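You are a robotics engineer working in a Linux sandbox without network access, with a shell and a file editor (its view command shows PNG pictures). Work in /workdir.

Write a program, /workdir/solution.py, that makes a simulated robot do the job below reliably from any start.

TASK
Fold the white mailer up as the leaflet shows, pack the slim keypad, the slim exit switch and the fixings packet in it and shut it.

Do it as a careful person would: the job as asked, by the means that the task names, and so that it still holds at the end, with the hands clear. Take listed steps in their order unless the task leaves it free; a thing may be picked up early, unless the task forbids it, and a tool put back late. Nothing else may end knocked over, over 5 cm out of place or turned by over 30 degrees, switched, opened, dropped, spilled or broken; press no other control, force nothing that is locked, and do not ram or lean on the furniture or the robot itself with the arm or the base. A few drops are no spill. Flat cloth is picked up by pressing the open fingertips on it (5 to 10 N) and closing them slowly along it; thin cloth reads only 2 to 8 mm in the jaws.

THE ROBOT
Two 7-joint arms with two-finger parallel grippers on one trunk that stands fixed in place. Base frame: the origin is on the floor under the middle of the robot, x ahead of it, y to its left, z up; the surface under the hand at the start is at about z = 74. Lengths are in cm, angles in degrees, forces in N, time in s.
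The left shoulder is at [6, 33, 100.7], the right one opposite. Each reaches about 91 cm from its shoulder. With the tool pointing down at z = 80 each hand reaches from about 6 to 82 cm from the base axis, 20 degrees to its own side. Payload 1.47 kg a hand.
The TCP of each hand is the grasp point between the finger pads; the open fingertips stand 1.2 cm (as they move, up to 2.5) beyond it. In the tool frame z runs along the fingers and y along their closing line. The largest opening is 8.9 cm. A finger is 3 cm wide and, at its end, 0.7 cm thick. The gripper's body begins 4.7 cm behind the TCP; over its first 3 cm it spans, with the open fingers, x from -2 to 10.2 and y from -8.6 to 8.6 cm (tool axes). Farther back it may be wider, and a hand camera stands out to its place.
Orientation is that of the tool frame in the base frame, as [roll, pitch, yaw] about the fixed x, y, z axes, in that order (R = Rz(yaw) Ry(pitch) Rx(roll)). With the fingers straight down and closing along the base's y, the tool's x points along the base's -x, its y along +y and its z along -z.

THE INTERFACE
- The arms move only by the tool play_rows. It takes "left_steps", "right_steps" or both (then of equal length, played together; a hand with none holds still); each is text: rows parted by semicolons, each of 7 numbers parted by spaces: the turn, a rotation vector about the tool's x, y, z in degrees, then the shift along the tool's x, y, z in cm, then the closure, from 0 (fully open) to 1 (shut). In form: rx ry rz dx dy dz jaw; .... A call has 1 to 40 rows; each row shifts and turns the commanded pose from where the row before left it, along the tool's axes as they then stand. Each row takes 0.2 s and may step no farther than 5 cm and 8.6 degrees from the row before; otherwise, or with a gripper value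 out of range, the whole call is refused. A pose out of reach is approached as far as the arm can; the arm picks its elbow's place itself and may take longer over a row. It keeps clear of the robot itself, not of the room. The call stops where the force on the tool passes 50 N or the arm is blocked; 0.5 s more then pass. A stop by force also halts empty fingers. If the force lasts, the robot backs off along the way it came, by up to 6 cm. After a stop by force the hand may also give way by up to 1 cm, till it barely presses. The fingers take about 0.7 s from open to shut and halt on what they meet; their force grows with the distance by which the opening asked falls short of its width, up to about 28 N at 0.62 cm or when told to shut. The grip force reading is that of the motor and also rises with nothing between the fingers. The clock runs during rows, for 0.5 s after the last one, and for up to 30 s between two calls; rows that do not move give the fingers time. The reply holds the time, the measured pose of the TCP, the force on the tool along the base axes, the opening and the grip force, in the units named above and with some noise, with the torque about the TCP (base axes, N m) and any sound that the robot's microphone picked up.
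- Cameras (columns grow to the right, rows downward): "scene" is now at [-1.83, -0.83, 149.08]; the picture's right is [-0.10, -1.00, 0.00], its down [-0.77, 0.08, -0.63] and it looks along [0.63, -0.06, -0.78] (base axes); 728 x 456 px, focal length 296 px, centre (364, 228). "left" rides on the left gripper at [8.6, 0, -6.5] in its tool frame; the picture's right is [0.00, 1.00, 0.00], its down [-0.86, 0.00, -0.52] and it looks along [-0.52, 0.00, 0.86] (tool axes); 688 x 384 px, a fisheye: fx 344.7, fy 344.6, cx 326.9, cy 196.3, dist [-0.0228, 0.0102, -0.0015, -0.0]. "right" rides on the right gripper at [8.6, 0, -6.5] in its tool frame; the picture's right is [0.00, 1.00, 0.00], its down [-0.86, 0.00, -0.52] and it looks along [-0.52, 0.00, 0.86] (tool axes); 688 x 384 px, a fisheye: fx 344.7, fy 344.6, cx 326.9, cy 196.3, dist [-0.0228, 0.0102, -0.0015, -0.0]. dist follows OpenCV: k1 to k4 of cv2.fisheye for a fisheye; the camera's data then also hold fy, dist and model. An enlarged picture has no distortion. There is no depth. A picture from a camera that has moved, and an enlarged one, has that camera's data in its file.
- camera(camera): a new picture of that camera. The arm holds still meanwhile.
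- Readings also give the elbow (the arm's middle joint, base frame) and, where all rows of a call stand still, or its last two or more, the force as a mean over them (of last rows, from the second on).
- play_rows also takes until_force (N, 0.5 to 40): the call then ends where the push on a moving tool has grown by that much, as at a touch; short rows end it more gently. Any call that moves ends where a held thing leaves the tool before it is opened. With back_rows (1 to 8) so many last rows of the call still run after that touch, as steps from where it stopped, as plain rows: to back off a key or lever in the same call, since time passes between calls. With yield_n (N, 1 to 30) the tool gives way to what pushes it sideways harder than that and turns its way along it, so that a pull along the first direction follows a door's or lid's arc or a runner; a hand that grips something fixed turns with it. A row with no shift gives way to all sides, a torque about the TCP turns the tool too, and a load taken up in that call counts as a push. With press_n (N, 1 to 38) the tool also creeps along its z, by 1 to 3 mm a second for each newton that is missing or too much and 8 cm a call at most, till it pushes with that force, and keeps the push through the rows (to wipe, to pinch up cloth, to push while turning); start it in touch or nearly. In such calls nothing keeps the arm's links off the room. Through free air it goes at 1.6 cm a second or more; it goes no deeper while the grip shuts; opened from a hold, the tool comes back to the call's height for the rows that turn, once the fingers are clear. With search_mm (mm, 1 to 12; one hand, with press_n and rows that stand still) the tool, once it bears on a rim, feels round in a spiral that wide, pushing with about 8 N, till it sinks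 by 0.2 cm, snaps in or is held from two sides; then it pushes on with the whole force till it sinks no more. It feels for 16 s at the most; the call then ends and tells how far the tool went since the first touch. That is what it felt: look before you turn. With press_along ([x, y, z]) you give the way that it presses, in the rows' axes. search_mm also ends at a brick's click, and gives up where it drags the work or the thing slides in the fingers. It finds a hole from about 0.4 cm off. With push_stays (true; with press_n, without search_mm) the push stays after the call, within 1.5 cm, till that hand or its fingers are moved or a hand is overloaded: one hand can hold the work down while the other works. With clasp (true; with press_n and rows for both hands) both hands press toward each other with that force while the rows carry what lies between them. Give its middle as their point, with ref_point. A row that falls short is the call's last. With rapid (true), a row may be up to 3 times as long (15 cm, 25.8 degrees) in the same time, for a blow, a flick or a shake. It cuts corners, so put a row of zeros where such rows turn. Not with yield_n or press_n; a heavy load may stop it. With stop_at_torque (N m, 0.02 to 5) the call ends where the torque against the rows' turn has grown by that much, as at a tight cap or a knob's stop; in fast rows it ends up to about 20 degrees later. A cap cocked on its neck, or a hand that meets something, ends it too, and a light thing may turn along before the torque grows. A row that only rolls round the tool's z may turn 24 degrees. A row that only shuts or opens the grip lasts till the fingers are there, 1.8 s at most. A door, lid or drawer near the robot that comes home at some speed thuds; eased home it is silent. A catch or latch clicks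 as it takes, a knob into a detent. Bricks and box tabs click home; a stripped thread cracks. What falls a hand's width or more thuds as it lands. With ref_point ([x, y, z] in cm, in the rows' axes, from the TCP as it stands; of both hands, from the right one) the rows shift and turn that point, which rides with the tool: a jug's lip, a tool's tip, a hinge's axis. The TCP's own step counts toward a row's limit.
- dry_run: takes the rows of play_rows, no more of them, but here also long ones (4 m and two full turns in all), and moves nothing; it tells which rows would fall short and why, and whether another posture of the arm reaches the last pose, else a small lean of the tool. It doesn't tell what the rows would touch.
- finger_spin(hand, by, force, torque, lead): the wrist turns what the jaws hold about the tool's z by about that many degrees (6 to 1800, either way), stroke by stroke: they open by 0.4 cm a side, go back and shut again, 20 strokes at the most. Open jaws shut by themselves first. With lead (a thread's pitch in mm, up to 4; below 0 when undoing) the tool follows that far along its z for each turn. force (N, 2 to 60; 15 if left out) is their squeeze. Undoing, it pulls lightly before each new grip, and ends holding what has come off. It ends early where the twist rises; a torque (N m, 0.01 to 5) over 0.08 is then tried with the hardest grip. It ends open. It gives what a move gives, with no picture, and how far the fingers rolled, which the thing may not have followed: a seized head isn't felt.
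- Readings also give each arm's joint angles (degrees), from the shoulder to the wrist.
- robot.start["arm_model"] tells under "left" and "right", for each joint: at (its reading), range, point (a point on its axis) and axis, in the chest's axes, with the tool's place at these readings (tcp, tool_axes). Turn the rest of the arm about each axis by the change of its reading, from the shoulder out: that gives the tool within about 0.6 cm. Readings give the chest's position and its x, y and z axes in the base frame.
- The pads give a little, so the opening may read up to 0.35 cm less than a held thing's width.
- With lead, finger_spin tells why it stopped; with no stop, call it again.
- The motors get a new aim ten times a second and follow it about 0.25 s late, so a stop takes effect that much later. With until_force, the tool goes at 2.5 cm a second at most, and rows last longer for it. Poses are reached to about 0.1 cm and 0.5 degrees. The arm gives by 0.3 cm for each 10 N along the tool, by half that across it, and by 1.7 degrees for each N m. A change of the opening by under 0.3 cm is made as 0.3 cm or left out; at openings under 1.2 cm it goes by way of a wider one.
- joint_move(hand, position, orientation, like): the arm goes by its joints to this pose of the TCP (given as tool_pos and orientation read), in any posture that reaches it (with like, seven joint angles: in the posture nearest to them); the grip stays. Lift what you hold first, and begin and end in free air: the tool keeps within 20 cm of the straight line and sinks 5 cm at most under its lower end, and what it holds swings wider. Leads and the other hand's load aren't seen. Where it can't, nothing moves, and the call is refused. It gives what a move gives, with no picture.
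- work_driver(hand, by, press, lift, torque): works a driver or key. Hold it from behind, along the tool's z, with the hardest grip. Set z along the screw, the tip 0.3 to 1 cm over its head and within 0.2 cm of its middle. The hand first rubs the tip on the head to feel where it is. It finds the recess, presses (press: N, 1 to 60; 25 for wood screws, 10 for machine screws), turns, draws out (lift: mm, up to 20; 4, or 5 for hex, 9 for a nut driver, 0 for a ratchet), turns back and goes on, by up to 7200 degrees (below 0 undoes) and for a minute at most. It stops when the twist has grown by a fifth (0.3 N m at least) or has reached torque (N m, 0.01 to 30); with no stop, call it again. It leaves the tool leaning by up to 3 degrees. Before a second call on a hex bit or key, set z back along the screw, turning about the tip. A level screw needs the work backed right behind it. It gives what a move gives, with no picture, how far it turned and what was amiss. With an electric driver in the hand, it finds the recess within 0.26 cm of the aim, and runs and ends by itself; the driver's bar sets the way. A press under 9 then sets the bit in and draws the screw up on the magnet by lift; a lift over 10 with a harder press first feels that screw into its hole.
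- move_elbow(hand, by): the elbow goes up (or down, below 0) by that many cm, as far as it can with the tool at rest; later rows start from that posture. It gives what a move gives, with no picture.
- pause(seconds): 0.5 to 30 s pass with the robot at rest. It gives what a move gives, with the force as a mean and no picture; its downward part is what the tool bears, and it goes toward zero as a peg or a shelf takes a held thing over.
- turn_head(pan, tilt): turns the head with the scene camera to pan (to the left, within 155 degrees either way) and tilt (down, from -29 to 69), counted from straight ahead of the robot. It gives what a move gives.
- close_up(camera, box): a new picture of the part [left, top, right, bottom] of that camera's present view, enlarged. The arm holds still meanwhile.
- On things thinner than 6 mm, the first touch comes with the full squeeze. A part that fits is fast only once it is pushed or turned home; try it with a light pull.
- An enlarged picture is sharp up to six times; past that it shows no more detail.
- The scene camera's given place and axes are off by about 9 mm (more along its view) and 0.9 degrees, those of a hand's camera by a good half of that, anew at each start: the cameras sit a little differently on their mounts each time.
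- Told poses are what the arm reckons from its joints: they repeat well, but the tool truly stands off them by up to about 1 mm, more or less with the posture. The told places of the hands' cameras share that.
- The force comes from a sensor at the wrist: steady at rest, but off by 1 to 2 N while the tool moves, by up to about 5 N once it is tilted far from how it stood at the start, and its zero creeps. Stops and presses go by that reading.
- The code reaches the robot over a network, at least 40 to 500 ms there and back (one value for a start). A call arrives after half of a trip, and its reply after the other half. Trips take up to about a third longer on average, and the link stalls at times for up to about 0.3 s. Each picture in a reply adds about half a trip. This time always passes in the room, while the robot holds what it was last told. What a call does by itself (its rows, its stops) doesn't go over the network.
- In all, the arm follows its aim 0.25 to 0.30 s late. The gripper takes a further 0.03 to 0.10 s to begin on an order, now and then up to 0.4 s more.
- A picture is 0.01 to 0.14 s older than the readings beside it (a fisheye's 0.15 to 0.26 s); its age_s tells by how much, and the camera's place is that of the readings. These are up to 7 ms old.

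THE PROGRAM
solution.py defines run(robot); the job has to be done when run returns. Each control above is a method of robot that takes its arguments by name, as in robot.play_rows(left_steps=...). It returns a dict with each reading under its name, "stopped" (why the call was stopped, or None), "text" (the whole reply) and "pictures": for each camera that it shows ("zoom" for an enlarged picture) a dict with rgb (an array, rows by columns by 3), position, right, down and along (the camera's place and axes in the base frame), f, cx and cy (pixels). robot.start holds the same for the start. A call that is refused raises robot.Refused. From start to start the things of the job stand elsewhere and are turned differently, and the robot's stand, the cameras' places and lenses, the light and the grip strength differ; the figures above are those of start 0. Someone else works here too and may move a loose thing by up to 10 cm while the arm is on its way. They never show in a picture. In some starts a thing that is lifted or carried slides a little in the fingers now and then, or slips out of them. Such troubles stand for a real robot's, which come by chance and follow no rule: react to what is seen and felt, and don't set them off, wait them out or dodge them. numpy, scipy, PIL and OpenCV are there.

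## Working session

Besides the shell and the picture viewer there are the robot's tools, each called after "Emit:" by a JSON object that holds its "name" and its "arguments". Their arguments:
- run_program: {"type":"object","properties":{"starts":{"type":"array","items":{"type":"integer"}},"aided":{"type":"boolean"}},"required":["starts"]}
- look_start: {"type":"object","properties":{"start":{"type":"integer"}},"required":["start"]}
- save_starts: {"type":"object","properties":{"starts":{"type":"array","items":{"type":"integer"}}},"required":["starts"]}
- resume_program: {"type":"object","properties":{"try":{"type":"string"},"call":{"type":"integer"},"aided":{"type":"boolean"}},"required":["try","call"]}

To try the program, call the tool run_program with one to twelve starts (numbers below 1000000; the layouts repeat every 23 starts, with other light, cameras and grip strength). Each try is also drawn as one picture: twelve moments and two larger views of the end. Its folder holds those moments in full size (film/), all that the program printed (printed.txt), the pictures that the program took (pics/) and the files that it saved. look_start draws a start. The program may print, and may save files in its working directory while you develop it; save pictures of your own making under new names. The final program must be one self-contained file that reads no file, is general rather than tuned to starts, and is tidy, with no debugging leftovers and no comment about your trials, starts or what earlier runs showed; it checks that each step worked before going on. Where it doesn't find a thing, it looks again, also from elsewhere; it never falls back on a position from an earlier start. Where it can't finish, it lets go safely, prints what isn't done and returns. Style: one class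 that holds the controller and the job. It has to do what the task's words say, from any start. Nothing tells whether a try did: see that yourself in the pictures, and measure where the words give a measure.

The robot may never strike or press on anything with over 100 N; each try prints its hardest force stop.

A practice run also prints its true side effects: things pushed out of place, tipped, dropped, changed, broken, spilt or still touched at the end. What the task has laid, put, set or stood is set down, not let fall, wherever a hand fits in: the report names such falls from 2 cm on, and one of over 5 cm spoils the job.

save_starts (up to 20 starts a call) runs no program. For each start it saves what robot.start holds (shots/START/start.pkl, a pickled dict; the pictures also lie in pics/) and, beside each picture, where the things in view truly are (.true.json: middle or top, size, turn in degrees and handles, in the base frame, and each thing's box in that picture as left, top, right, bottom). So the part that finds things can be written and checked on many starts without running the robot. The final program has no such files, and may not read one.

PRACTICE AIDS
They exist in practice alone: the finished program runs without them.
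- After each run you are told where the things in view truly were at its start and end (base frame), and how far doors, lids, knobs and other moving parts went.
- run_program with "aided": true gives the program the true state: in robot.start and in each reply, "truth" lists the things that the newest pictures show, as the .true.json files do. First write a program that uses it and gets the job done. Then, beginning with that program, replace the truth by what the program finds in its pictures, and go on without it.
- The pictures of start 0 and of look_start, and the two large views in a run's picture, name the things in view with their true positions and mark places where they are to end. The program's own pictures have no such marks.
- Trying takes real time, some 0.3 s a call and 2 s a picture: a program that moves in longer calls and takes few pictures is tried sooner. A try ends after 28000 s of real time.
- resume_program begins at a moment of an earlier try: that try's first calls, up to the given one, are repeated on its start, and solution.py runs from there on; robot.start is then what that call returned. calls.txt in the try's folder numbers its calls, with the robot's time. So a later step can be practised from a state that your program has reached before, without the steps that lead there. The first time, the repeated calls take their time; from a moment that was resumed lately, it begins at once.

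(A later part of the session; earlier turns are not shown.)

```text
truly, parts that move: white mailer left front ear turns from 90 (shut) to 0 (open) degrees: -0 at the start, -0 to 144.9 on the way, 89.5 at the end; white mailer left outer wall turns from 90 (shut) to 0 (open) degrees: 0 at the start, -2.2 to 90.5 on the way, 89.6 at the end; white mailer left wall top turns from 90 (shut) to 0 (open) degrees: 0 at the start, 0 to 99.2 on the way, 93.3 at the end; white mailer left inner wall turns from 90 (shut) to 0 (open) degrees: 0 at the start, 0 to 99.5 on the way, 86.1 at the end; white mailer front wall turns from 90 (shut) to 0 (open) degrees: 0 at the start, 0 to 130.9 on the way, 89.1 at the end; white mailer left back ear turns from 90 (shut) to 0 (open) degrees: 0 at the start, -3.5 to 143.6 on the way, 89.6 at the end; white mailer back wall turns from 90 (shut) to 0 (open) degrees: -0 at the start, -0 to 127.4 on the way, 91.2 at the end; white mailer right front ear turns from 90 (shut) to 0 (open) degrees: -0 at the start, -0 to 141.8 on the way, 89.5 at the end
The mailer is folded, packed and shut.

start 195: the program ran to its end; ended at 1048 s after 416 calls; force stops 0; side effects: none; picture: runs/076_start195/film.png
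truly, at the start (base frame, cm): white mailer middle [48.9, 3.2, 74.1], turned -101.0 degrees; slim keypad middle [64.9, 29.3, 74.8], turned 49.0 degrees; white mailer inside top [49.3, 3.1, 74.3], turned -101.0 degrees; slim exit switch middle [63.3, -27.9, 74.8], turned -65.0 degrees; fixings packet middle [66.7, -18.9, 74.8], turned -84.0 degrees; white mailer right inner wall middle [45.1, -16.5, 74.1], turned to 0.0 degrees (shut 90.0, open 0.0); white mailer left front ear middle [42.4, 17.4, 74.1], turned to -0.0 degrees (shut 90.0, open 0.0); white mailer right wall top middle [45.7, -13.3, 74.1], turned to 0.0 degrees (shut 90.0, open 0.0); white mailer right outer wall middle [46.3, -9.9, 74.1], turned to 0.0 degrees (shut 90.0, open 0.0); white mailer left outer wall middle [51.4, 16.4, 74.1], turned to 0.0 degrees (shut 90.0, open 0.0); white mailer left wall top middle [52.1, 19.7, 74.1], turned to 0.0 degrees (shut 90.0, open 0.0); white mailer right front ear middle [37.6, -7.6, 74.1], turned to -0.0 degrees (shut 90.0, open 0.0); white mailer left inner wall middle [52.7, 23.0, 74.1], turned to 0.0 degrees (shut 90.0, open 0.0); white mailer right back ear middle [55.4, -11.0, 74.1], turned to 0.0 degrees (shut 90.0, open 0.0); white mailer front wall middle [39.9, 5.0, 74.1], turned to 0.0 degrees (shut 90.0, open 0.0); white mailer left back ear middle [60.2, 14.0, 74.1], turned to 0.0 degrees (shut 90.0, open 0.0)
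truly, at the end (base frame, cm): white mailer middle [44.4, -6.7, 74.1], turned -92.0 degrees; slim keypad middle [45.0, -1.0, 75.1], turned -92.0 degrees; fixings packet middle [44.9, -6.8, 75.1], turned -92.0 degrees; white mailer right wall top middle [44.1, -16.7, 80.2], turned to 92.2 degrees (shut 90.0, open 0.0); white mailer right lid wing middle [44.1, -15.9, 77.8], turned to 89.0 degrees (shut 90.0, open 0.0); white mailer right outer wall middle [44.1, -17.1, 77.2], turned to 89.6 degrees (shut 90.0, open 0.0); white mailer right inner wall middle [44.1, -16.3, 77.2], turned to 87.1 degrees (shut 90.0, open 0.0); white mailer right back ear middle [47.5, -16.8, 77.0], turned to 89.6 degrees (shut 90.0, open 0.0); white mailer lid middle [44.4, -6.7, 80.1], turned to 90.5 degrees (shut 90.0, open 0.0); white mailer tuck flap middle [38.5, -6.5, 77.2], turned to 89.1 degrees (shut 90.0, open 0.0); white mailer left wall top middle [44.7, 3.3, 80.2], turned to 93.6 degrees (shut 90.0, open 0.0); white mailer front wall middle [38.2, -6.5, 77.2], turned to 89.1 degrees (shut 90.0, open 0.0); white mailer left outer wall middle [44.7, 3.6, 77.2], turned to 89.6 degrees (shut 90.0, open 0.0); white mailer back wall middle [50.5, -6.9, 77.2], turned to 91.2 degrees (shut 90.0, open 0.0); white mailer left lid wing middle [44.7, 2.5, 77.8], turned to 89.0 degrees (shut 90.0, open 0.0); white mailer left inner wall middle [44.7, 2.9, 77.2], turned to 85.7 degrees (shut 90.0, open 0.0)
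truly, parts that move: white mailer right inner wall turns from 90 (shut) to 0 (open) degrees: 0 at the start, 0 to 109.1 on the way, 87.1 at the end; white mailer left front ear turns from 90 (shut) to 0 (open) degrees: -0 at the start, -0 to 143.2 on the way, 89.5 at the end; white mailer right wall top turns from 90 (shut) to 0 (open) degrees: 0 at the start, 0 to 98.6 on the way, 92.2 at the end; white mailer right outer wall turns from 90 (shut) to 0 (open) degrees: 0 at the start, 0 to 90.4 on the way, 89.6 at the end; white mailer left outer wall turns from 90 (shut) to 0 (open) degrees: 0 at the start, -1.5 to 90.5 on the way, 89.6 at the end; white mailer left wall top turns from 90 (shut) to 0 (open) degrees: 0 at the start, -0.1 to 99.2 on the way, 93.6 at the end; white mailer right front ear turns from 90 (shut) to 0 (open) degrees: -0 at the start, -0 to 142.3 on the way, 89.5 at the end; white mailer left inner wall turns from 90 (shut) to 0 (open) degrees: 0 at the start, 0 to 100.4 on the way, 85.7 at the end
The mailer is folded, packed and shut.

start 196: the program ran to its end; ended at 1178 s after 436 calls; force stops 0; side effects: none; picture: runs/076_start196/film.png
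truly, at the start (base frame, cm): white mailer middle [55.5, 1.3, 74.1], turned 40.0 degrees; slim keypad middle [57.0, 48.1, 74.8], turned -88.0 degrees; white mailer inside top [55.3, 1.6, 74.3], turned 40.0 degrees; slim exit switch middle [44.2, -22.4, 74.8], turned 161.0 degrees; fixings packet middle [52.9, -29.3, 74.8], turned 163.0 degrees; white mailer left inner wall middle [40.0, -11.5, 74.1], turned to 0.0 degrees (shut 90.0, open 0.0); white mailer left wall top middle [42.6, -9.4, 74.1], turned to 0.0 degrees (shut 90.0, open 0.0); white mailer left front ear middle [51.5, -13.8, 74.1], turned to -0.0 degrees (shut 90.0, open 0.0); white mailer left outer wall middle [45.2, -7.2, 74.1], turned to 0.0 degrees (shut 90.0, open 0.0); white mailer tuck flap middle [38.3, 22.1, 74.1], turned to -0.0 degrees (shut 90.0, open 0.0); white mailer lid middle [43.9, 15.4, 74.1], turned to -0.0 degrees (shut 90.0, open 0.0); white mailer right lid wing middle [52.6, 22.8, 74.1], turned to 0.0 degrees (shut 90.0, open 0.0); white mailer left back ear middle [39.9, 0.2, 74.1], turned to 0.0 degrees (shut 90.0, open 0.0); white mailer left lid wing middle [35.0, 8.1, 74.1], turned to 0.0 degrees (shut 90.0, open 0.0); white mailer back wall middle [49.6, 8.4, 74.1], turned to -0.0 degrees (shut 90.0, open 0.0); white mailer front wall middle [61.4, -5.8, 74.1], turned to 0.0 degrees (shut 90.0, open 0.0)
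truly, at the end (base frame, cm): white mailer middle [44.4, -7.9, 74.1], turned -87.0 degrees; slim keypad middle [44.6, -1.5, 75.1], turned -87.0 degrees; white mailer inside top [44.8, -7.9, 74.3], turned -87.0 degrees; slim exit switch middle [44.9, -14.0, 75.1], turned -87.0 degrees; fixings packet middle [44.7, -7.8, 75.1], turned -87.0 degrees; white mailer right wall top middle [44.9, -17.9, 80.2], turned to 92.6 degrees (shut 90.0, open 0.0); white mailer right lid wing middle [44.8, -17.1, 77.8], turned to 89.4 degrees (shut 90.0, open 0.0); white mailer right outer wall middle [44.9, -18.2, 77.2], turned to 89.6 degrees (shut 90.0, open 0.0); white mailer right inner wall middle [44.9, -17.5, 77.2], turned to 86.7 degrees (shut 90.0, open 0.0); white mailer right back ear middle [48.2, -17.7, 77.0], turned to 89.6 degrees (shut 90.0, open 0.0); white mailer lid middle [44.4, -7.9, 80.1], turned to 90.4 degrees (shut 90.0, open 0.0); white mailer left wall top middle [43.9, 2.1, 80.2], turned to 92.8 degrees (shut 90.0, open 0.0); white mailer tuck flap middle [38.5, -8.2, 77.2], turned to 89.2 degrees (shut 90.0, open 0.0); white mailer front wall middle [38.2, -8.2, 77.2], turned to 89.1 degrees (shut 90.0, open 0.0); white mailer back wall middle [50.5, -7.6, 77.2], turned to 91.2 degrees (shut 90.0, open 0.0); white mailer left outer wall middle [43.9, 2.4, 77.2], turned to 89.6 degrees (shut 90.0, open 0.0)
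truly, parts that move: white mailer left inner wall turns from 90 (shut) to 0 (open) degrees: 0 at the start, 0 to 109.7 on the way, 86.5 at the end; white mailer left wall top turns from 90 (shut) to 0 (open) degrees: 0 at the start, -0.1 to 99.4 on the way, 92.8 at the end; white mailer left front ear turns from 90 (shut) to 0 (open) degrees: -0 at the start, -0 to 144.2 on the way, 89.5 at the end; white mailer left outer wall turns from 90 (shut) to 0 (open) degrees: 0 at the start, -4.7 to 90.4 on the way, 89.6 at the end; white mailer tuck flap turns from 90 (shut) to 0 (open) degrees: -0 at the start, -54.8 to 139.3 on the way, 89.2 at the end; white mailer lid turns from 90 (shut) to 0 (open) degrees: -0 at the start, -55.8 to 91 on the way, 90.4 at the end; white mailer right lid wing turns from 90 (shut) to 0 (open) degrees: 0 at the start, -1.7 to 152.9 on the way, 89.4 at the end; white mailer left back ear turns from 90 (shut) to 0 (open) degrees: 0 at the start, -3.9 to 142.4 on the way, 89.6 at the end
The mailer is folded, packed and shut.

start 197: the program ran to its end; ended at 1033 s after 427 calls; force stops 0; side effects: none; picture: runs/076_start197/film.png
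truly, at the start (base frame, cm): white mailer middle [56.5, 3.9, 74.1], turned -113.0 degrees; slim keypad middle [66.9, 39.4, 74.8], turned 9.0 degrees; white mailer inside top [56.9, 3.8, 74.3], turned -113.0 degrees; slim exit switch middle [52.6, -28.5, 74.8], turned -33.0 degrees; fixings packet middle [76.0, -23.6, 74.8], turned 97.0 degrees; white mailer right inner wall middle [48.8, -14.6, 74.1], turned to 0.0 degrees (shut 90.0, open 0.0); white mailer right wall top middle [50.1, -11.6, 74.1], turned to 0.0 degrees (shut 90.0, open 0.0); white mailer right outer wall middle [51.4, -8.4, 74.1], turned to 0.0 degrees (shut 90.0, open 0.0); white mailer right front ear middle [43.3, -4.3, 74.1], turned to -0.0 degrees (shut 90.0, open 0.0); white mailer right back ear middle [60.0, -11.3, 74.1], turned to 0.0 degrees (shut 90.0, open 0.0); white mailer left front ear middle [53.0, 19.2, 74.1], turned to -0.0 degrees (shut 90.0, open 0.0); white mailer front wall middle [48.0, 7.5, 74.1], turned to 0.0 degrees (shut 90.0, open 0.0); white mailer left outer wall middle [61.7, 16.3, 74.1], turned to 0.0 degrees (shut 90.0, open 0.0); white mailer right lid wing middle [69.1, -13.7, 74.1], turned to 0.0 degrees (shut 90.0, open 0.0); white mailer left wall top middle [62.9, 19.5, 74.1], turned to 0.0 degrees (shut 90.0, open 0.0); white mailer left inner wall middle [64.2, 22.5, 74.1], turned to 0.0 degrees (shut 90.0, open 0.0)
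truly, at the end (base frame, cm): white mailer middle [49.4, -6.6, 74.1], turned -93.0 degrees; slim keypad middle [50.6, -0.8, 75.1], turned -93.0 degrees; fixings packet middle [49.7, -6.5, 75.1], turned 87.0 degrees; white mailer right wall top middle [48.9, -16.6, 80.2], turned to 92.2 degrees (shut 90.0, open 0.0); white mailer right lid wing middle [48.9, -15.9, 77.8], turned to 89.0 degrees (shut 90.0, open 0.0); white mailer right outer wall middle [48.9, -17.0, 77.2], turned to 89.6 degrees (shut 90.0, open 0.0); white mailer right inner wall middle [49.0, -16.3, 77.2], turned to 87.2 degrees (shut 90.0, open 0.0); white mailer right back ear middle [52.3, -16.8, 77.0], turned to 89.6 degrees (shut 90.0, open 0.0); white mailer lid middle [49.4, -6.6, 80.1], turned to 90.4 degrees (shut 90.0, open 0.0); white mailer tuck flap middle [43.5, -6.4, 77.2], turned to 89.2 degrees (shut 90.0, open 0.0); white mailer front wall middle [43.2, -6.3, 77.2], turned to 89.1 degrees (shut 90.0, open 0.0); white mailer left wall top middle [49.9, 3.4, 80.2], turned to 93.2 degrees (shut 90.0, open 0.0); white mailer left outer wall middle [49.9, 3.7, 77.2], turned to 89.6 degrees (shut 90.0, open 0.0); white mailer back wall middle [55.5, -6.9, 77.2], turned to 91.2 degrees (shut 90.0, open 0.0); white mailer left lid wing middle [49.8, 2.6, 77.8], turned to 89.0 degrees (shut 90.0, open 0.0); white mailer left inner wall middle [49.9, 3.0, 77.2], turned to 86.1 degrees (shut 90.0, open 0.0)
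truly, parts that move: white mailer right inner wall turns from 90 (shut) to 0 (open) degrees: 0 at the start, 0 to 108.1 on the way, 87.2 at the end; white mailer right wall top turns from 90 (shut) to 0 (open) degrees: 0 at the start, -0.1 to 97.6 on the way, 92.2 at the end; white mailer right outer wall turns from 90 (shut) to 0 (open) degrees: 0 at the start, 0 to 90.4 on the way, 89.6 at the end; white mailer right front ear turns from 90 (shut) to 0 (open) degrees: -0 at the start, -0 to 145.7 on the way, 89.5 at the end; white mailer right back ear turns from 90 (shut) to 0 (open) degrees: 0 at the start, -1.2 to 141.6 on the way, 89.6 at the end; white mailer left front ear turns from 90 (shut) to 0 (open) degrees: -0 at the start, -0 to 144.7 on the way, 89.5 at the end; white mailer front wall turns from 90 (shut) to 0 (open) degrees: 0 at the start, 0 to 129.8 on the way, 89.1 at the end; white mailer left outer wall turns from 90 (shut) to 0 (open) degrees: 0 at the start, -2.3 to 90.4 on the way, 89.6 at the end
The mailer is folded, packed and shut.

start 198: the program ran to its end; ended at 1073 s after 450 calls; force stops 0; side effects: none; picture: runs/076_start198/film.png
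truly, at the start (base frame, cm): white mailer middle [55.3, -2.8, 74.1], turned -114.0 degrees; slim keypad middle [55.0, 27.3, 74.8], turned -140.0 degrees; white mailer inside top [55.7, -3.0, 74.3], turned -114.0 degrees; slim exit switch middle [45.3, -37.6, 74.8], turned -140.0 degrees; fixings packet middle [87.2, -21.6, 74.8], turned 126.0 degrees; white mailer right inner wall middle [47.0, -21.1, 74.1], turned to 0.0 degrees (shut 90.0, open 0.0); white mailer right wall top middle [48.4, -18.1, 74.1], turned to 0.0 degrees (shut 90.0, open 0.0); white mailer front wall middle [47.0, 1.0, 74.1], turned to 0.0 degrees (shut 90.0, open 0.0); white mailer right front ear middle [41.8, -10.7, 74.1], turned to -0.0 degrees (shut 90.0, open 0.0); white mailer right outer wall middle [49.8, -15.0, 74.1], turned to 0.0 degrees (shut 90.0, open 0.0); white mailer left front ear middle [52.3, 12.5, 74.1], turned to -0.0 degrees (shut 90.0, open 0.0); white mailer right back ear middle [58.3, -18.2, 74.1], turned to 0.0 degrees (shut 90.0, open 0.0); white mailer left outer wall middle [60.9, 9.4, 74.1], turned to 0.0 degrees (shut 90.0, open 0.0); white mailer left wall top middle [62.3, 12.5, 74.1], turned to 0.0 degrees (shut 90.0, open 0.0); white mailer left inner wall middle [63.7, 15.5, 74.1], turned to 0.0 degrees (shut 90.0, open 0.0); white mailer right lid wing middle [67.3, -20.9, 74.1], turned to 0.0 degrees (shut 90.0, open 0.0)
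truly, at the end (base frame, cm): white mailer middle [44.2, -6.5, 74.1], turned -94.0 degrees; slim keypad middle [45.1, -0.3, 75.1], turned 86.0 degrees; white mailer right wall top middle [43.5, -16.5, 80.2], turned to 92.8 degrees (shut 90.0, open 0.0); white mailer right lid wing middle [43.6, -15.8, 77.8], turned to 89.0 degrees (shut 90.0, open 0.0); white mailer right outer wall middle [43.5, -16.9, 77.2], turned to 89.6 degrees (shut 90.0, open 0.0); white mailer right inner wall middle [43.6, -16.2, 77.2], turned to 86.5 degrees (shut 90.0, open 0.0); white mailer right back ear middle [46.9, -16.7, 77.0], turned to 89.6 degrees (shut 90.0, open 0.0); white mailer lid middle [44.2, -6.5, 80.1], turned to 90.5 degrees (shut 90.0, open 0.0); white mailer tuck flap middle [38.3, -6.2, 77.2], turned to 89.1 degrees (shut 90.0, open 0.0); white mailer front wall middle [38.0, -6.1, 77.2], turned to 89.1 degrees (shut 90.0, open 0.0); white mailer left wall top middle [44.8, 3.5, 80.2], turned to 92.7 degrees (shut 90.0, open 0.0); white mailer back wall middle [50.3, -6.9, 77.2], turned to 91.2 degrees (shut 90.0, open 0.0); white mailer left outer wall middle [44.9, 3.8, 77.2], turned to 89.6 degrees (shut 90.0, open 0.0); white mailer left lid wing middle [44.8, 2.7, 77.8], turned to 89.0 degrees (shut 90.0, open 0.0); white mailer left inner wall middle [44.8, 3.1, 77.2], turned to 86.6 degrees (shut 90.0, open 0.0)
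truly, parts that move: white mailer right inner wall turns from 90 (shut) to 0 (open) degrees: 0 at the start, 0 to 100.6 on the way, 86.5 at the end; white mailer right wall top turns from 90 (shut) to 0 (open) degrees: 0 at the start, 0 to 99 on the way, 92.8 at the end; white mailer front wall turns from 90 (shut) to 0 (open) degrees: 0 at the start, 0 to 131.9 on the way, 89.1 at the end; white mailer right front ear turns from 90 (shut) to 0 (open) degrees: -0 at the start, -0 to 145 on the way, 89.5 at the end; white mailer right outer wall turns from 90 (shut) to 0 (open) degrees: 0 at the start, 0 to 90.4 on the way, 89.6 at the end; white mailer left front ear turns from 90 (shut) to 0 (open) degrees: -0 at the start, -0 to 144.5 on the way, 89.5 at the end; white mailer right back ear turns from 90 (shut) to 0 (open) degrees: 0 at the start, -1.2 to 142.9 on the way, 89.6 at the end; white mailer left outer wall turns from 90 (shut) to 0 (open) degrees: 0 at the start, -3 to 90.5 on the way, 89.6 at the end
Setback in packing the keypad: the thing has slipped from the fingers.
The mailer is folded, packed and shut.

start 199: the program ran to its end; ended at 1096 s after 449 calls; force stops 0; side effects: none; picture: runs/076_start199/film.png
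truly, at the start (base frame, cm): white mailer middle [56.8, -1.1, 74.1], turned -119.0 degrees; slim keypad middle [69.3, 35.6, 74.8], turned 148.0 degrees; white mailer inside top [57.2, -1.3, 74.3], turned -119.0 degrees; slim exit switch middle [68.1, -32.3, 74.8], turned 52.0 degrees; fixings packet middle [54.1, -36.7, 74.8], turned 67.0 degrees; white mailer front wall middle [48.8, 3.3, 74.1], turned to 0.0 degrees (shut 90.0, open 0.0); white mailer left front ear middle [55.0, 14.4, 74.1], turned to -0.0 degrees (shut 90.0, open 0.0); white mailer right inner wall middle [47.2, -18.8, 74.1], turned to 0.0 degrees (shut 90.0, open 0.0); white mailer right wall top middle [48.8, -15.9, 74.1], turned to 0.0 degrees (shut 90.0, open 0.0); white mailer left outer wall middle [63.3, 10.6, 74.1], turned to 0.0 degrees (shut 90.0, open 0.0); white mailer right front ear middle [42.8, -8.0, 74.1], turned to -0.0 degrees (shut 90.0, open 0.0); white mailer left wall top middle [64.9, 13.6, 74.1], turned to 0.0 degrees (shut 90.0, open 0.0); white mailer right outer wall middle [50.4, -12.9, 74.1], turned to 0.0 degrees (shut 90.0, open 0.0); white mailer left inner wall middle [66.5, 16.5, 74.1], turned to 0.0 degrees (shut 90.0, open 0.0); white mailer right back ear middle [58.7, -16.7, 74.1], turned to 0.0 degrees (shut 90.0, open 0.0); white mailer back wall middle [64.9, -5.6, 74.1], turned to -0.0 degrees (shut 90.0, open 0.0)
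truly, at the end (base frame, cm): white mailer middle [48.8, -6.5, 74.1], turned -92.0 degrees; slim keypad middle [49.7, -0.9, 75.1], turned 87.0 degrees; fixings packet middle [49.3, -6.5, 75.1], turned 87.0 degrees; white mailer right wall top middle [48.4, -16.5, 80.2], turned to 93.2 degrees (shut 90.0, open 0.0); white mailer right lid wing middle [48.4, -15.7, 77.8], turned to 89.0 degrees (shut 90.0, open 0.0); white mailer right outer wall middle [48.4, -16.8, 77.2], turned to 89.6 degrees (shut 90.0, open 0.0); white mailer right inner wall middle [48.4, -16.1, 77.2], turned to 86.1 degrees (shut 90.0, open 0.0); white mailer right back ear middle [51.7, -16.6, 77.0], turned to 89.6 degrees (shut 90.0, open 0.0); white mailer lid middle [48.8, -6.5, 80.0], turned to 90.8 degrees (shut 90.0, open 0.0); white mailer left wall top middle [49.2, 3.5, 80.2], turned to 92.1 degrees (shut 90.0, open 0.0); white mailer front wall middle [42.6, -6.3, 77.2], turned to 89.1 degrees (shut 90.0, open 0.0); white mailer tuck flap middle [42.9, -6.3, 77.1], turned to 88.8 degrees (shut 90.0, open 0.0); white mailer left outer wall middle [49.2, 3.8, 77.2], turned to 89.6 degrees (shut 90.0, open 0.0); white mailer back wall middle [54.9, -6.7, 77.2], turned to 91.2 degrees (shut 90.0, open 0.0); white mailer left lid wing middle [49.1, 2.7, 77.8], turned to 89.0 degrees (shut 90.0, open 0.0); white mailer left inner wall middle [49.2, 3.1, 77.2], turned to 87.2 degrees (shut 90.0, open 0.0)
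truly, parts that move: white mailer front wall turns from 90 (shut) to 0 (open) degrees: 0 at the start, 0 to 131.9 on the way, 89.1 at the end; white mailer left front ear turns from 90 (shut) to 0 (open) degrees: -0 at the start, -0 to 144.1 on the way, 89.5 at the end; white mailer right inner wall turns from 90 (shut) to 0 (open) degrees: 0 at the start, 0 to 98.9 on the way, 86.1 at the end; white mailer right wall top turns from 90 (shut) to 0 (open) degrees: 0 at the start, -0.1 to 98.7 on the way, 93.2 at the end; white mailer left outer wall turns from 90 (shut) to 0 (open) degrees: 0 at the start, -2 to 90.4 on the way, 89.6 at the end; white mailer right front ear turns from 90 (shut) to 0 (open) degrees: -0 at the start, -0 to 143.7 on the way, 89.5 at the end; white mailer left wall top turns from 90 (shut) to 0 (open) degrees: 0 at the start, -0.1 to 98.8 on the way, 92.1 at the end; white mailer right outer wall turns from 90 (shut) to 0 (open) degrees: 0 at the start, 0 to 90.4 on the way, 89.6 at the end
Setback in packing the fixings packet: the fixings packet is not in the fingers.
The mailer is folded, packed and shut.

start 200: the program ran to its end; ended at 1175 s after 431 calls; force stops 0; side effects: none; picture: runs/076_start200/film.png
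truly, at the start (base frame, cm): white mailer middle [59.6, 6.7, 74.1], turned 152.0 degrees; slim keypad middle [53.7, 33.2, 74.8], turned 67.0 degrees; white mailer inside top [59.4, 6.3, 74.3], turned 152.0 degrees; slim exit switch middle [67.8, -34.1, 74.8], turned -136.0 degrees; fixings packet middle [53.1, -31.2, 74.8], turned -163.0 degrees; white mailer right wall top middle [44.7, 14.4, 74.1], turned to 0.0 degrees (shut 90.0, open 0.0); white mailer right inner wall middle [41.8, 16.0, 74.1], turned to 0.0 degrees (shut 90.0, open 0.0); white mailer right outer wall middle [47.7, 12.9, 74.1], turned to 0.0 degrees (shut 90.0, open 0.0); white mailer right back ear middle [44.1, 4.5, 74.1], turned to 0.0 degrees (shut 90.0, open 0.0); white mailer right front ear middle [52.5, 20.6, 74.1], turned to -0.0 degrees (shut 90.0, open 0.0); white mailer tuck flap middle [47.1, -17.2, 74.1], turned to -0.0 degrees (shut 90.0, open 0.0); white mailer right lid wing middle [40.9, -4.3, 74.1], turned to 0.0 degrees (shut 90.0, open 0.0); white mailer back wall middle [55.3, -1.5, 74.1], turned to -0.0 degrees (shut 90.0, open 0.0); white mailer front wall middle [63.9, 14.8, 74.1], turned to 0.0 degrees (shut 90.0, open 0.0); white mailer lid middle [51.2, -9.5, 74.1], turned to -0.0 degrees (shut 90.0, open 0.0); white mailer left lid wing middle [61.3, -14.9, 74.1], turned to 0.0 degrees (shut 90.0, open 0.0)
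truly, at the end (base frame, cm): white mailer middle [44.2, -7.3, 74.1], turned -93.0 degrees; slim keypad middle [45.2, -1.9, 75.1], turned -94.0 degrees; white mailer right wall top middle [43.7, -17.3, 80.2], turned to 91.7 degrees (shut 90.0, open 0.0); white mailer right lid wing middle [43.7, -16.5, 77.8], turned to 89.0 degrees (shut 90.0, open 0.0); white mailer right outer wall middle [43.7, -17.7, 77.2], turned to 89.6 degrees (shut 90.0, open 0.0); white mailer right inner wall middle [43.7, -16.9, 77.2], turned to 87.7 degrees (shut 90.0, open 0.0); white mailer right back ear middle [47.0, -17.5, 77.0], turned to 89.6 degrees (shut 90.0, open 0.0); white mailer lid middle [44.3, -7.3, 80.0], turned to 90.8 degrees (shut 90.0, open 0.0); white mailer left wall top middle [44.8, 2.7, 80.2], turned to 92.8 degrees (shut 90.0, open 0.0); white mailer front wall middle [38.0, -7.0, 77.2], turned to 89.2 degrees (shut 90.0, open 0.0); white mailer tuck flap middle [38.3, -7.0, 77.1], turned to 88.8 degrees (shut 90.0, open 0.0); white mailer left outer wall middle [44.8, 3.0, 77.2], turned to 89.6 degrees (shut 90.0, open 0.0); white mailer back wall middle [50.3, -7.7, 77.2], turned to 91.2 degrees (shut 90.0, open 0.0); white mailer left lid wing middle [44.7, 1.9, 77.8], turned to 89.4 degrees (shut 90.0, open 0.0); white mailer left inner wall middle [44.8, 2.3, 77.2], turned to 86.5 degrees (shut 90.0, open 0.0)
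truly, parts that move: white mailer right wall top turns from 90 (shut) to 0 (open) degrees: 0 at the start, -0.4 to 97.7 on the way, 91.7 at the end; white mailer right inner wall turns from 90 (shut) to 0 (open) degrees: 0 at the start, 0 to 107.4 on the way, 87.7 at the end; white mailer right outer wall turns from 90 (shut) to 0 (open) degrees: 0 at the start, 0 to 90.4 on the way, 89.6 at the end; white mailer right back ear turns from 90 (shut) to 0 (open) degrees: 0 at the start, -1.2 to 141.7 on the way, 89.6 at the end; white mailer right front ear turns from 90 (shut) to 0 (open) degrees: -0 at the start, -0 to 140.8 on the way, 89.5 at the end; white mailer tuck flap turns from 90 (shut) to 0 (open) degrees: -0 at the start, -54.1 to 139.4 on the way, 88.8 at the end; white mailer right lid wing turns from 90 (shut) to 0 (open) degrees: 0 at the start, -1.7 to 150.2 on the way, 89 at the end; white mailer back wall turns from 90 (shut) to 0 (open) degrees: -0 at the start, -0 to 128 on the way, 91.2 at the end
The mailer is folded, packed and shut.

start 201: the program ran to its end; ended at 1205 s after 484 calls; force stops 0; side effects: none; picture: runs/076_start201/film.png
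truly, at the start (base frame, cm): white mailer middle [47.4, 4.5, 74.1], turned -79.0 degrees; slim keypad middle [57.8, 43.3, 74.8], turned 155.0 degrees; white mailer inside top [47.8, 4.5, 74.3], turned -79.0 degrees; slim exit switch middle [51.4, -23.8, 74.8], turned -44.0 degrees; fixings packet middle [79.6, -8.2, 74.8], turned 61.0 degrees; white mailer right inner wall middle [51.2, -15.3, 74.1], turned to 0.0 degrees (shut 90.0, open 0.0); white mailer right wall top middle [50.5, -12.0, 74.1], turned to 0.0 degrees (shut 90.0, open 0.0); white mailer left inner wall middle [43.7, 24.2, 74.1], turned to 0.0 degrees (shut 90.0, open 0.0); white mailer right front ear middle [40.9, -9.7, 74.1], turned to -0.0 degrees (shut 90.0, open 0.0); white mailer left wall top middle [44.3, 21.0, 74.1], turned to 0.0 degrees (shut 90.0, open 0.0); white mailer right outer wall middle [49.9, -8.7, 74.1], turned to 0.0 degrees (shut 90.0, open 0.0); white mailer left outer wall middle [44.9, 17.6, 74.1], turned to 0.0 degrees (shut 90.0, open 0.0); white mailer left front ear middle [36.1, 15.3, 74.1], turned to -0.0 degrees (shut 90.0, open 0.0); white mailer left back ear middle [54.0, 18.7, 74.1], turned to 0.0 degrees (shut 90.0, open 0.0); white mailer right back ear middle [58.7, -6.4, 74.1], turned to 0.0 degrees (shut 90.0, open 0.0); white mailer front wall middle [38.4, 2.8, 74.1], turned to 0.0 degrees (shut 90.0, open 0.0)
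truly, at the end (base frame, cm): white mailer middle [44.2, -7.7, 74.1], turned -89.0 degrees; slim keypad middle [44.7, -1.5, 75.1], turned 90.0 degrees; fixings packet middle [44.3, -7.8, 75.1], turned 91.0 degrees; white mailer right wall top middle [44.3, -17.7, 80.3], turned to 90.1 degrees (shut 90.0, open 0.0); white mailer right lid wing middle [44.3, -16.9, 77.8], turned to 89.0 degrees (shut 90.0, open 0.0); white mailer right outer wall middle [44.3, -18.0, 77.2], turned to 89.5 degrees (shut 90.0, open 0.0); white mailer right inner wall middle [44.3, -17.3, 77.2], turned to 89.3 degrees (shut 90.0, open 0.0); white mailer right back ear middle [47.6, -17.6, 77.0], turned to 89.6 degrees (shut 90.0, open 0.0); white mailer lid middle [44.2, -7.7, 80.0], turned to 90.7 degrees (shut 90.0, open 0.0); white mailer left wall top middle [44.1, 2.3, 80.2], turned to 92.8 degrees (shut 90.0, open 0.0); white mailer front wall middle [38.0, -7.7, 77.2], turned to 89.2 degrees (shut 90.0, open 0.0); white mailer tuck flap middle [38.3, -7.7, 77.1], turned to 88.9 degrees (shut 90.0, open 0.0); white mailer left outer wall middle [44.1, 2.7, 77.2], turned to 89.6 degrees (shut 90.0, open 0.0); white mailer back wall middle [50.3, -7.6, 77.2], turned to 91.2 degrees (shut 90.0, open 0.0); white mailer left lid wing middle [44.1, 1.6, 77.8], turned to 89.0 degrees (shut 90.0, open 0.0); white mailer left inner wall middle [44.1, 2.0, 77.2], turned to 86.6 degrees (shut 90.0, open 0.0)
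truly, parts that move: white mailer right inner wall turns from 90 (shut) to 0 (open) degrees: 0 at the start, 0 to 107.6 on the way, 89.3 at the end; white mailer right wall top turns from 90 (shut) to 0 (open) degrees: 0 at the start, 0 to 96.3 on the way, 90.1 at the end; white mailer left inner wall turns from 90 (shut) to 0 (open) degrees: 0 at the start, 0 to 108.3 on the way, 86.6 at the end; white mailer right front ear turns from 90 (shut) to 0 (open) degrees: -0 at the start, -0 to 143.5 on the way, 89.5 at the end; white mailer left wall top turns from 90 (shut) to 0 (open) degrees: 0 at the start, -0.1 to 99 on the way, 92.8 at the end; white mailer right outer wall turns from 90 (shut) to 0 (open) degrees: 0 at the start, 0 to 90.4 on the way, 89.5 at the end; white mailer left outer wall turns from 90 (shut) to 0 (open) degrees: 0 at the start, -2.8 to 90.5 on the way, 89.6 at the end; white mailer left front ear turns from 90 (shut) to 0 (open) degrees: -0 at the start, -0 to 144.9 on the way, 89.5 at the end
Setback in laying out the blank: the thing has slipped from the fingers.
Setback in packing the keypad: the thing has slipped from the fingers.
Setback in packing the exit switch: the thing has slipped from the fingers.
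The mailer is folded, packed and shut.

start 202: the program ran to its end; ended at 1157 s after 418 calls; force stops 0; side effects: none; picture: runs/076_start202/film.png
truly, at the start (base frame, cm): white mailer middle [59.5, 8.7, 74.1], turned -131.0 degrees; slim keypad middle [58.5, 36.7, 74.8], turned 10.0 degrees; white mailer inside top [59.8, 8.4, 74.3], turned -131.0 degrees; slim exit switch middle [59.2, -20.4, 74.8], turned 3.0 degrees; fixings packet middle [71.0, -24.8, 74.8], turned -177.0 degrees; white mailer front wall middle [52.5, 14.7, 74.1], turned to 0.0 degrees (shut 90.0, open 0.0); white mailer right front ear middle [44.3, 5.0, 74.1], turned to -0.0 degrees (shut 90.0, open 0.0); white mailer left front ear middle [60.9, 24.2, 74.1], turned to -0.0 degrees (shut 90.0, open 0.0); white mailer right outer wall middle [50.7, -1.5, 74.1], turned to 0.0 degrees (shut 90.0, open 0.0); white mailer right inner wall middle [46.3, -6.5, 74.1], turned to 0.0 degrees (shut 90.0, open 0.0); white mailer left outer wall middle [68.2, 18.8, 74.1], turned to 0.0 degrees (shut 90.0, open 0.0); white mailer right wall top middle [48.4, -4.0, 74.1], turned to 0.0 degrees (shut 90.0, open 0.0); white mailer left wall top middle [70.5, 21.3, 74.1], turned to 0.0 degrees (shut 90.0, open 0.0); white mailer left inner wall middle [72.6, 23.9, 74.1], turned to 0.0 degrees (shut 90.0, open 0.0); white mailer back wall middle [66.4, 2.6, 74.1], turned to -0.0 degrees (shut 90.0, open 0.0); white mailer right back ear middle [58.0, -6.9, 74.1], turned to 0.0 degrees (shut 90.0, open 0.0)
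truly, at the end (base frame, cm): white mailer middle [44.6, -7.4, 74.1], turned -94.0 degrees; slim keypad middle [45.5, -1.4, 75.1], turned -95.0 degrees; white mailer right wall top middle [43.9, -17.4, 80.3], turned to 84.4 degrees (shut 90.0, open 0.0); white mailer right lid wing middle [44.0, -16.6, 77.8], turned to 89.0 degrees (shut 90.0, open 0.0); white mailer right outer wall middle [43.9, -17.8, 77.2], turned to 89.6 degrees (shut 90.0, open 0.0); white mailer right inner wall middle [44.0, -17.0, 77.3], turned to 94.9 degrees (shut 90.0, open 0.0); white mailer right back ear middle [47.3, -17.6, 77.0], turned to 89.6 degrees (shut 90.0, open 0.0); white mailer lid middle [44.6, -7.4, 80.0], turned to 90.8 degrees (shut 90.0, open 0.0); white mailer front wall middle [38.4, -7.0, 77.2], turned to 89.2 degrees (shut 90.0, open 0.0); white mailer tuck flap middle [38.7, -7.0, 77.1], turned to 88.9 degrees (shut 90.0, open 0.0); white mailer left wall top middle [45.3, 2.6, 80.3], turned to 90.0 degrees (shut 90.0, open 0.0); white mailer back wall middle [50.7, -7.8, 77.2], turned to 91.2 degrees (shut 90.0, open 0.0); white mailer left outer wall middle [45.3, 2.9, 77.2], turned to 89.5 degrees (shut 90.0, open 0.0); white mailer left lid wing middle [45.2, 1.8, 77.8], turned to 89.8 degrees (shut 90.0, open 0.0); white mailer left inner wall middle [45.3, 2.2, 77.2], turned to 89.4 degrees (shut 90.0, open 0.0)
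truly, parts that move: white mailer front wall turns from 90 (shut) to 0 (open) degrees: 0 at the start, 0 to 132.6 on the way, 89.2 at the end; white mailer right front ear turns from 90 (shut) to 0 (open) degrees: -0 at the start, -0 to 143.8 on the way, 89.5 at the end; white mailer left front ear turns from 90 (shut) to 0 (open) degrees: -0 at the start, -0 to 145.8 on the way, 89.6 at the end; white mailer right outer wall turns from 90 (shut) to 0 (open) degrees: 0 at the start, 0 to 90.5 on the way, 89.6 at the end; white mailer right inner wall turns from 90 (shut) to 0 (open) degrees: 0 at the start, 0 to 102.3 on the way, 94.9 at the end; white mailer left outer wall turns from 90 (shut) to 0 (open) degrees: 0 at the start, -1.9 to 90.5 on the way, 89.5 at the end; white mailer right wall top turns from 90 (shut) to 0 (open) degrees: 0 at the start, 0 to 90.8 on the way, 84.4 at the end; white mailer left wall top turns from 90 (shut) to 0 (open) degrees: 0 at the start, -0.1 to 99 on the way, 90 at the end
The mailer is folded, packed and shut.

start 203: the program ran to its end; ended at 1080 s after 427 calls; force stops 0; side effects: none; picture: runs/076_start203/film.png
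truly, at the start (base frame, cm): white mailer middle [59.2, 21.8, 74.1], turned -175.0 degrees; slim keypad middle [71.5, 46.5, 74.8], turned 103.0 degrees; white mailer inside top [59.3, 21.4, 74.3], turned -175.0 degrees; slim exit switch middle [65.2, -23.3, 74.8], turned -98.0 degrees; fixings packet middle [50.9, -35.5, 74.8], turned 1.0 degrees; white mailer right front ear middle [45.8, 29.8, 74.1], turned to -0.0 degrees (shut 90.0, open 0.0); white mailer right outer wall middle [45.9, 20.8, 74.1], turned to 0.0 degrees (shut 90.0, open 0.0); white mailer right wall top middle [42.5, 20.5, 74.1], turned to 0.0 degrees (shut 90.0, open 0.0); white mailer right lid wing middle [49.3, 2.6, 74.1], turned to 0.0 degrees (shut 90.0, open 0.0); white mailer right inner wall middle [39.2, 20.2, 74.1], turned to 0.0 degrees (shut 90.0, open 0.0); white mailer tuck flap middle [61.4, -5.0, 74.1], turned to -0.0 degrees (shut 90.0, open 0.0); white mailer front wall middle [58.5, 31.0, 74.1], turned to 0.0 degrees (shut 90.0, open 0.0); white mailer right back ear middle [47.3, 11.8, 74.1], turned to 0.0 degrees (shut 90.0, open 0.0); white mailer lid middle [60.7, 3.7, 74.1], turned to -0.0 degrees (shut 90.0, open 0.0); white mailer back wall middle [60.0, 12.7, 74.1], turned to -0.0 degrees (shut 90.0, open 0.0); white mailer left front ear middle [71.2, 31.9, 74.1], turned to -0.0 degrees (shut 90.0, open 0.0)
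truly, at the end (base frame, cm): white mailer middle [43.9, -7.4, 74.1], turned -92.0 degrees; slim keypad middle [44.4, -1.8, 75.1], turned 87.0 degrees; white mailer right wall top middle [43.5, -17.4, 80.2], turned to 90.6 degrees (shut 90.0, open 0.0); white mailer right lid wing middle [43.5, -16.6, 77.8], turned to 89.0 degrees (shut 90.0, open 0.0); white mailer right outer wall middle [43.5, -17.7, 77.2], turned to 89.6 degrees (shut 90.0, open 0.0); white mailer right inner wall middle [43.5, -17.0, 77.2], turned to 88.8 degrees (shut 90.0, open 0.0); white mailer right back ear middle [46.8, -17.5, 77.0], turned to 89.6 degrees (shut 90.0, open 0.0); white mailer lid middle [43.9, -7.4, 80.0], turned to 90.8 degrees (shut 90.0, open 0.0); white mailer left wall top middle [44.3, 2.6, 80.2], turned to 92.7 degrees (shut 90.0, open 0.0); white mailer front wall middle [37.7, -7.1, 77.2], turned to 89.2 degrees (shut 90.0, open 0.0); white mailer tuck flap middle [38.0, -7.1, 77.1], turned to 88.8 degrees (shut 90.0, open 0.0); white mailer left outer wall middle [44.3, 3.0, 77.2], turned to 89.6 degrees (shut 90.0, open 0.0); white mailer back wall middle [50.0, -7.6, 77.2], turned to 91.2 degrees (shut 90.0, open 0.0); white mailer left lid wing middle [44.3, 1.9, 77.8], turned to 89.0 degrees (shut 90.0, open 0.0); white mailer left inner wall middle [44.3, 2.3, 77.2], turned to 86.6 degrees (shut 90.0, open 0.0)
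truly, parts that move: white mailer right front ear turns from 90 (shut) to 0 (open) degrees: -0 at the start, -0 to 144.4 on the way, 89.5 at the end; white mailer right outer wall turns from 90 (shut) to 0 (open) degrees: 0 at the start, 0 to 90.5 on the way, 89.6 at the end; white mailer right wall top turns from 90 (shut) to 0 (open) degrees: 0 at the start, 0 to 98.4 on the way, 90.6 at the end; white mailer right lid wing turns from 90 (shut) to 0 (open) degrees: 0 at the start, -1.5 to 150.1 on the way, 89 at the end; white mailer right inner wall turns from 90 (shut) to 0 (open) degrees: 0 at the start, 0 to 109.4 on the way, 88.8 at the end; white mailer tuck flap turns from 90 (shut) to 0 (open) degrees: -0 at the start, -54.6 to 139.5 on the way, 88.8 at the end; white mailer front wall turns from 90 (shut) to 0 (open) degrees: 0 at the start, 0 to 130.5 on the way, 89.2 at the end; white mailer right back ear turns from 90 (shut) to 0 (open) degrees: 0 at the start, -1.2 to 140.3 on the way, 89.6 at the end
The mailer is folded, packed and shut.
```

```bash
cd /workdir && cmp solution.py runs/076_start203/solution.py && echo "solution.py is the tested one" && python - <<'E'
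import glob
from PIL import Image, ImageDraw
runs=sorted(glob.glob('runs/076_start*'))
o=Image.new('RGB',(1600,1320)); D=ImageDraw.Draw(o)
for k,r in enumerate(runs):
    z=sorted(glob.glob(r+'/pics/*_zoom.png'))
    a=Image.open(z[-4]).convert('RGB'); a=a.crop((a.width*0.2,a.height*0.2,a.width*0.8,a.height*0.95)).resize((300,220),Image.LANCZOS)
    f=Image.open(sorted(glob.glob(r+'/film/*'))[-1]).convert('RGB') if 0 else Image.open(r+'/film.png').convert('RGB').crop((960,400,1280,600))
    f=f.crop((90,70,230,180)).resize((230,220),Image.LANCZOS)
    x,y=k%3*533,k//3*225
    o.paste(a,(x,y)); o.paste(f,(x+300,y)); D.text((x+4,y+4),r[-3:],fill='yellow')
o.crop((0,0,1600,900)).save('pics/final.png')
E
grep -n "^import\|^from\|open(\|pickle\|truth" solution.py; awk 'length>160' solution.py | wc -l
```

```text
solution.py is the tested one
7:import re
8:from contextlib import suppress
10:import cv2
11:import numpy as np
12:from scipy.ndimage import gaussian_filter1d, map_coordinates
13:from scipy.optimize import least_squares
14:from scipy.spatial.transform import Rotation as Rot
0
```

View /workdir/pics/final.png

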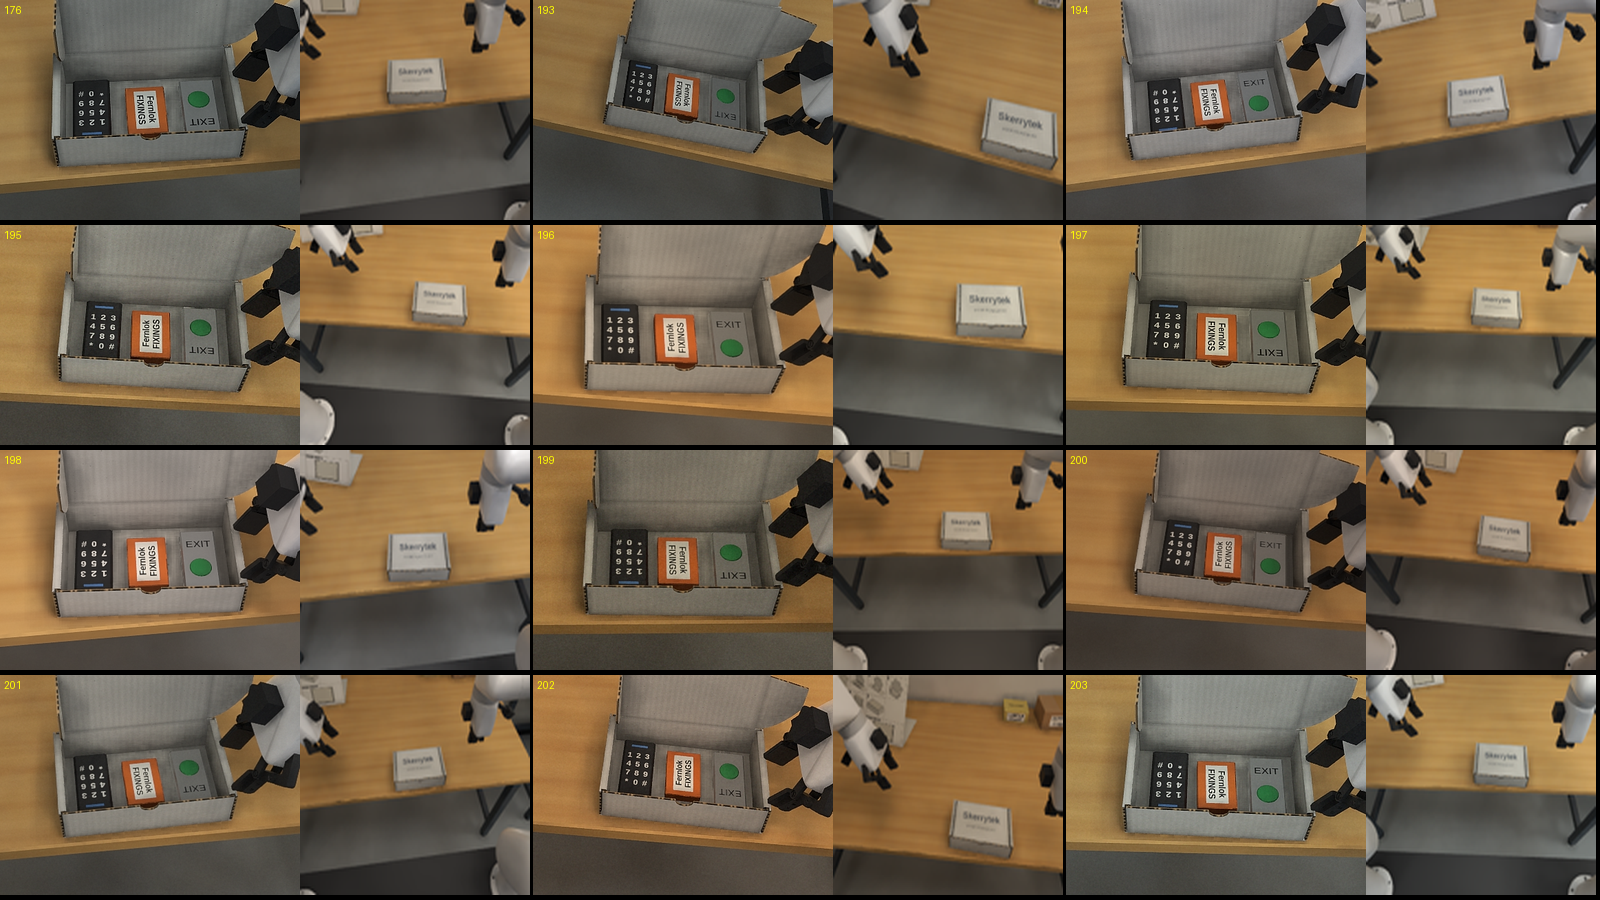

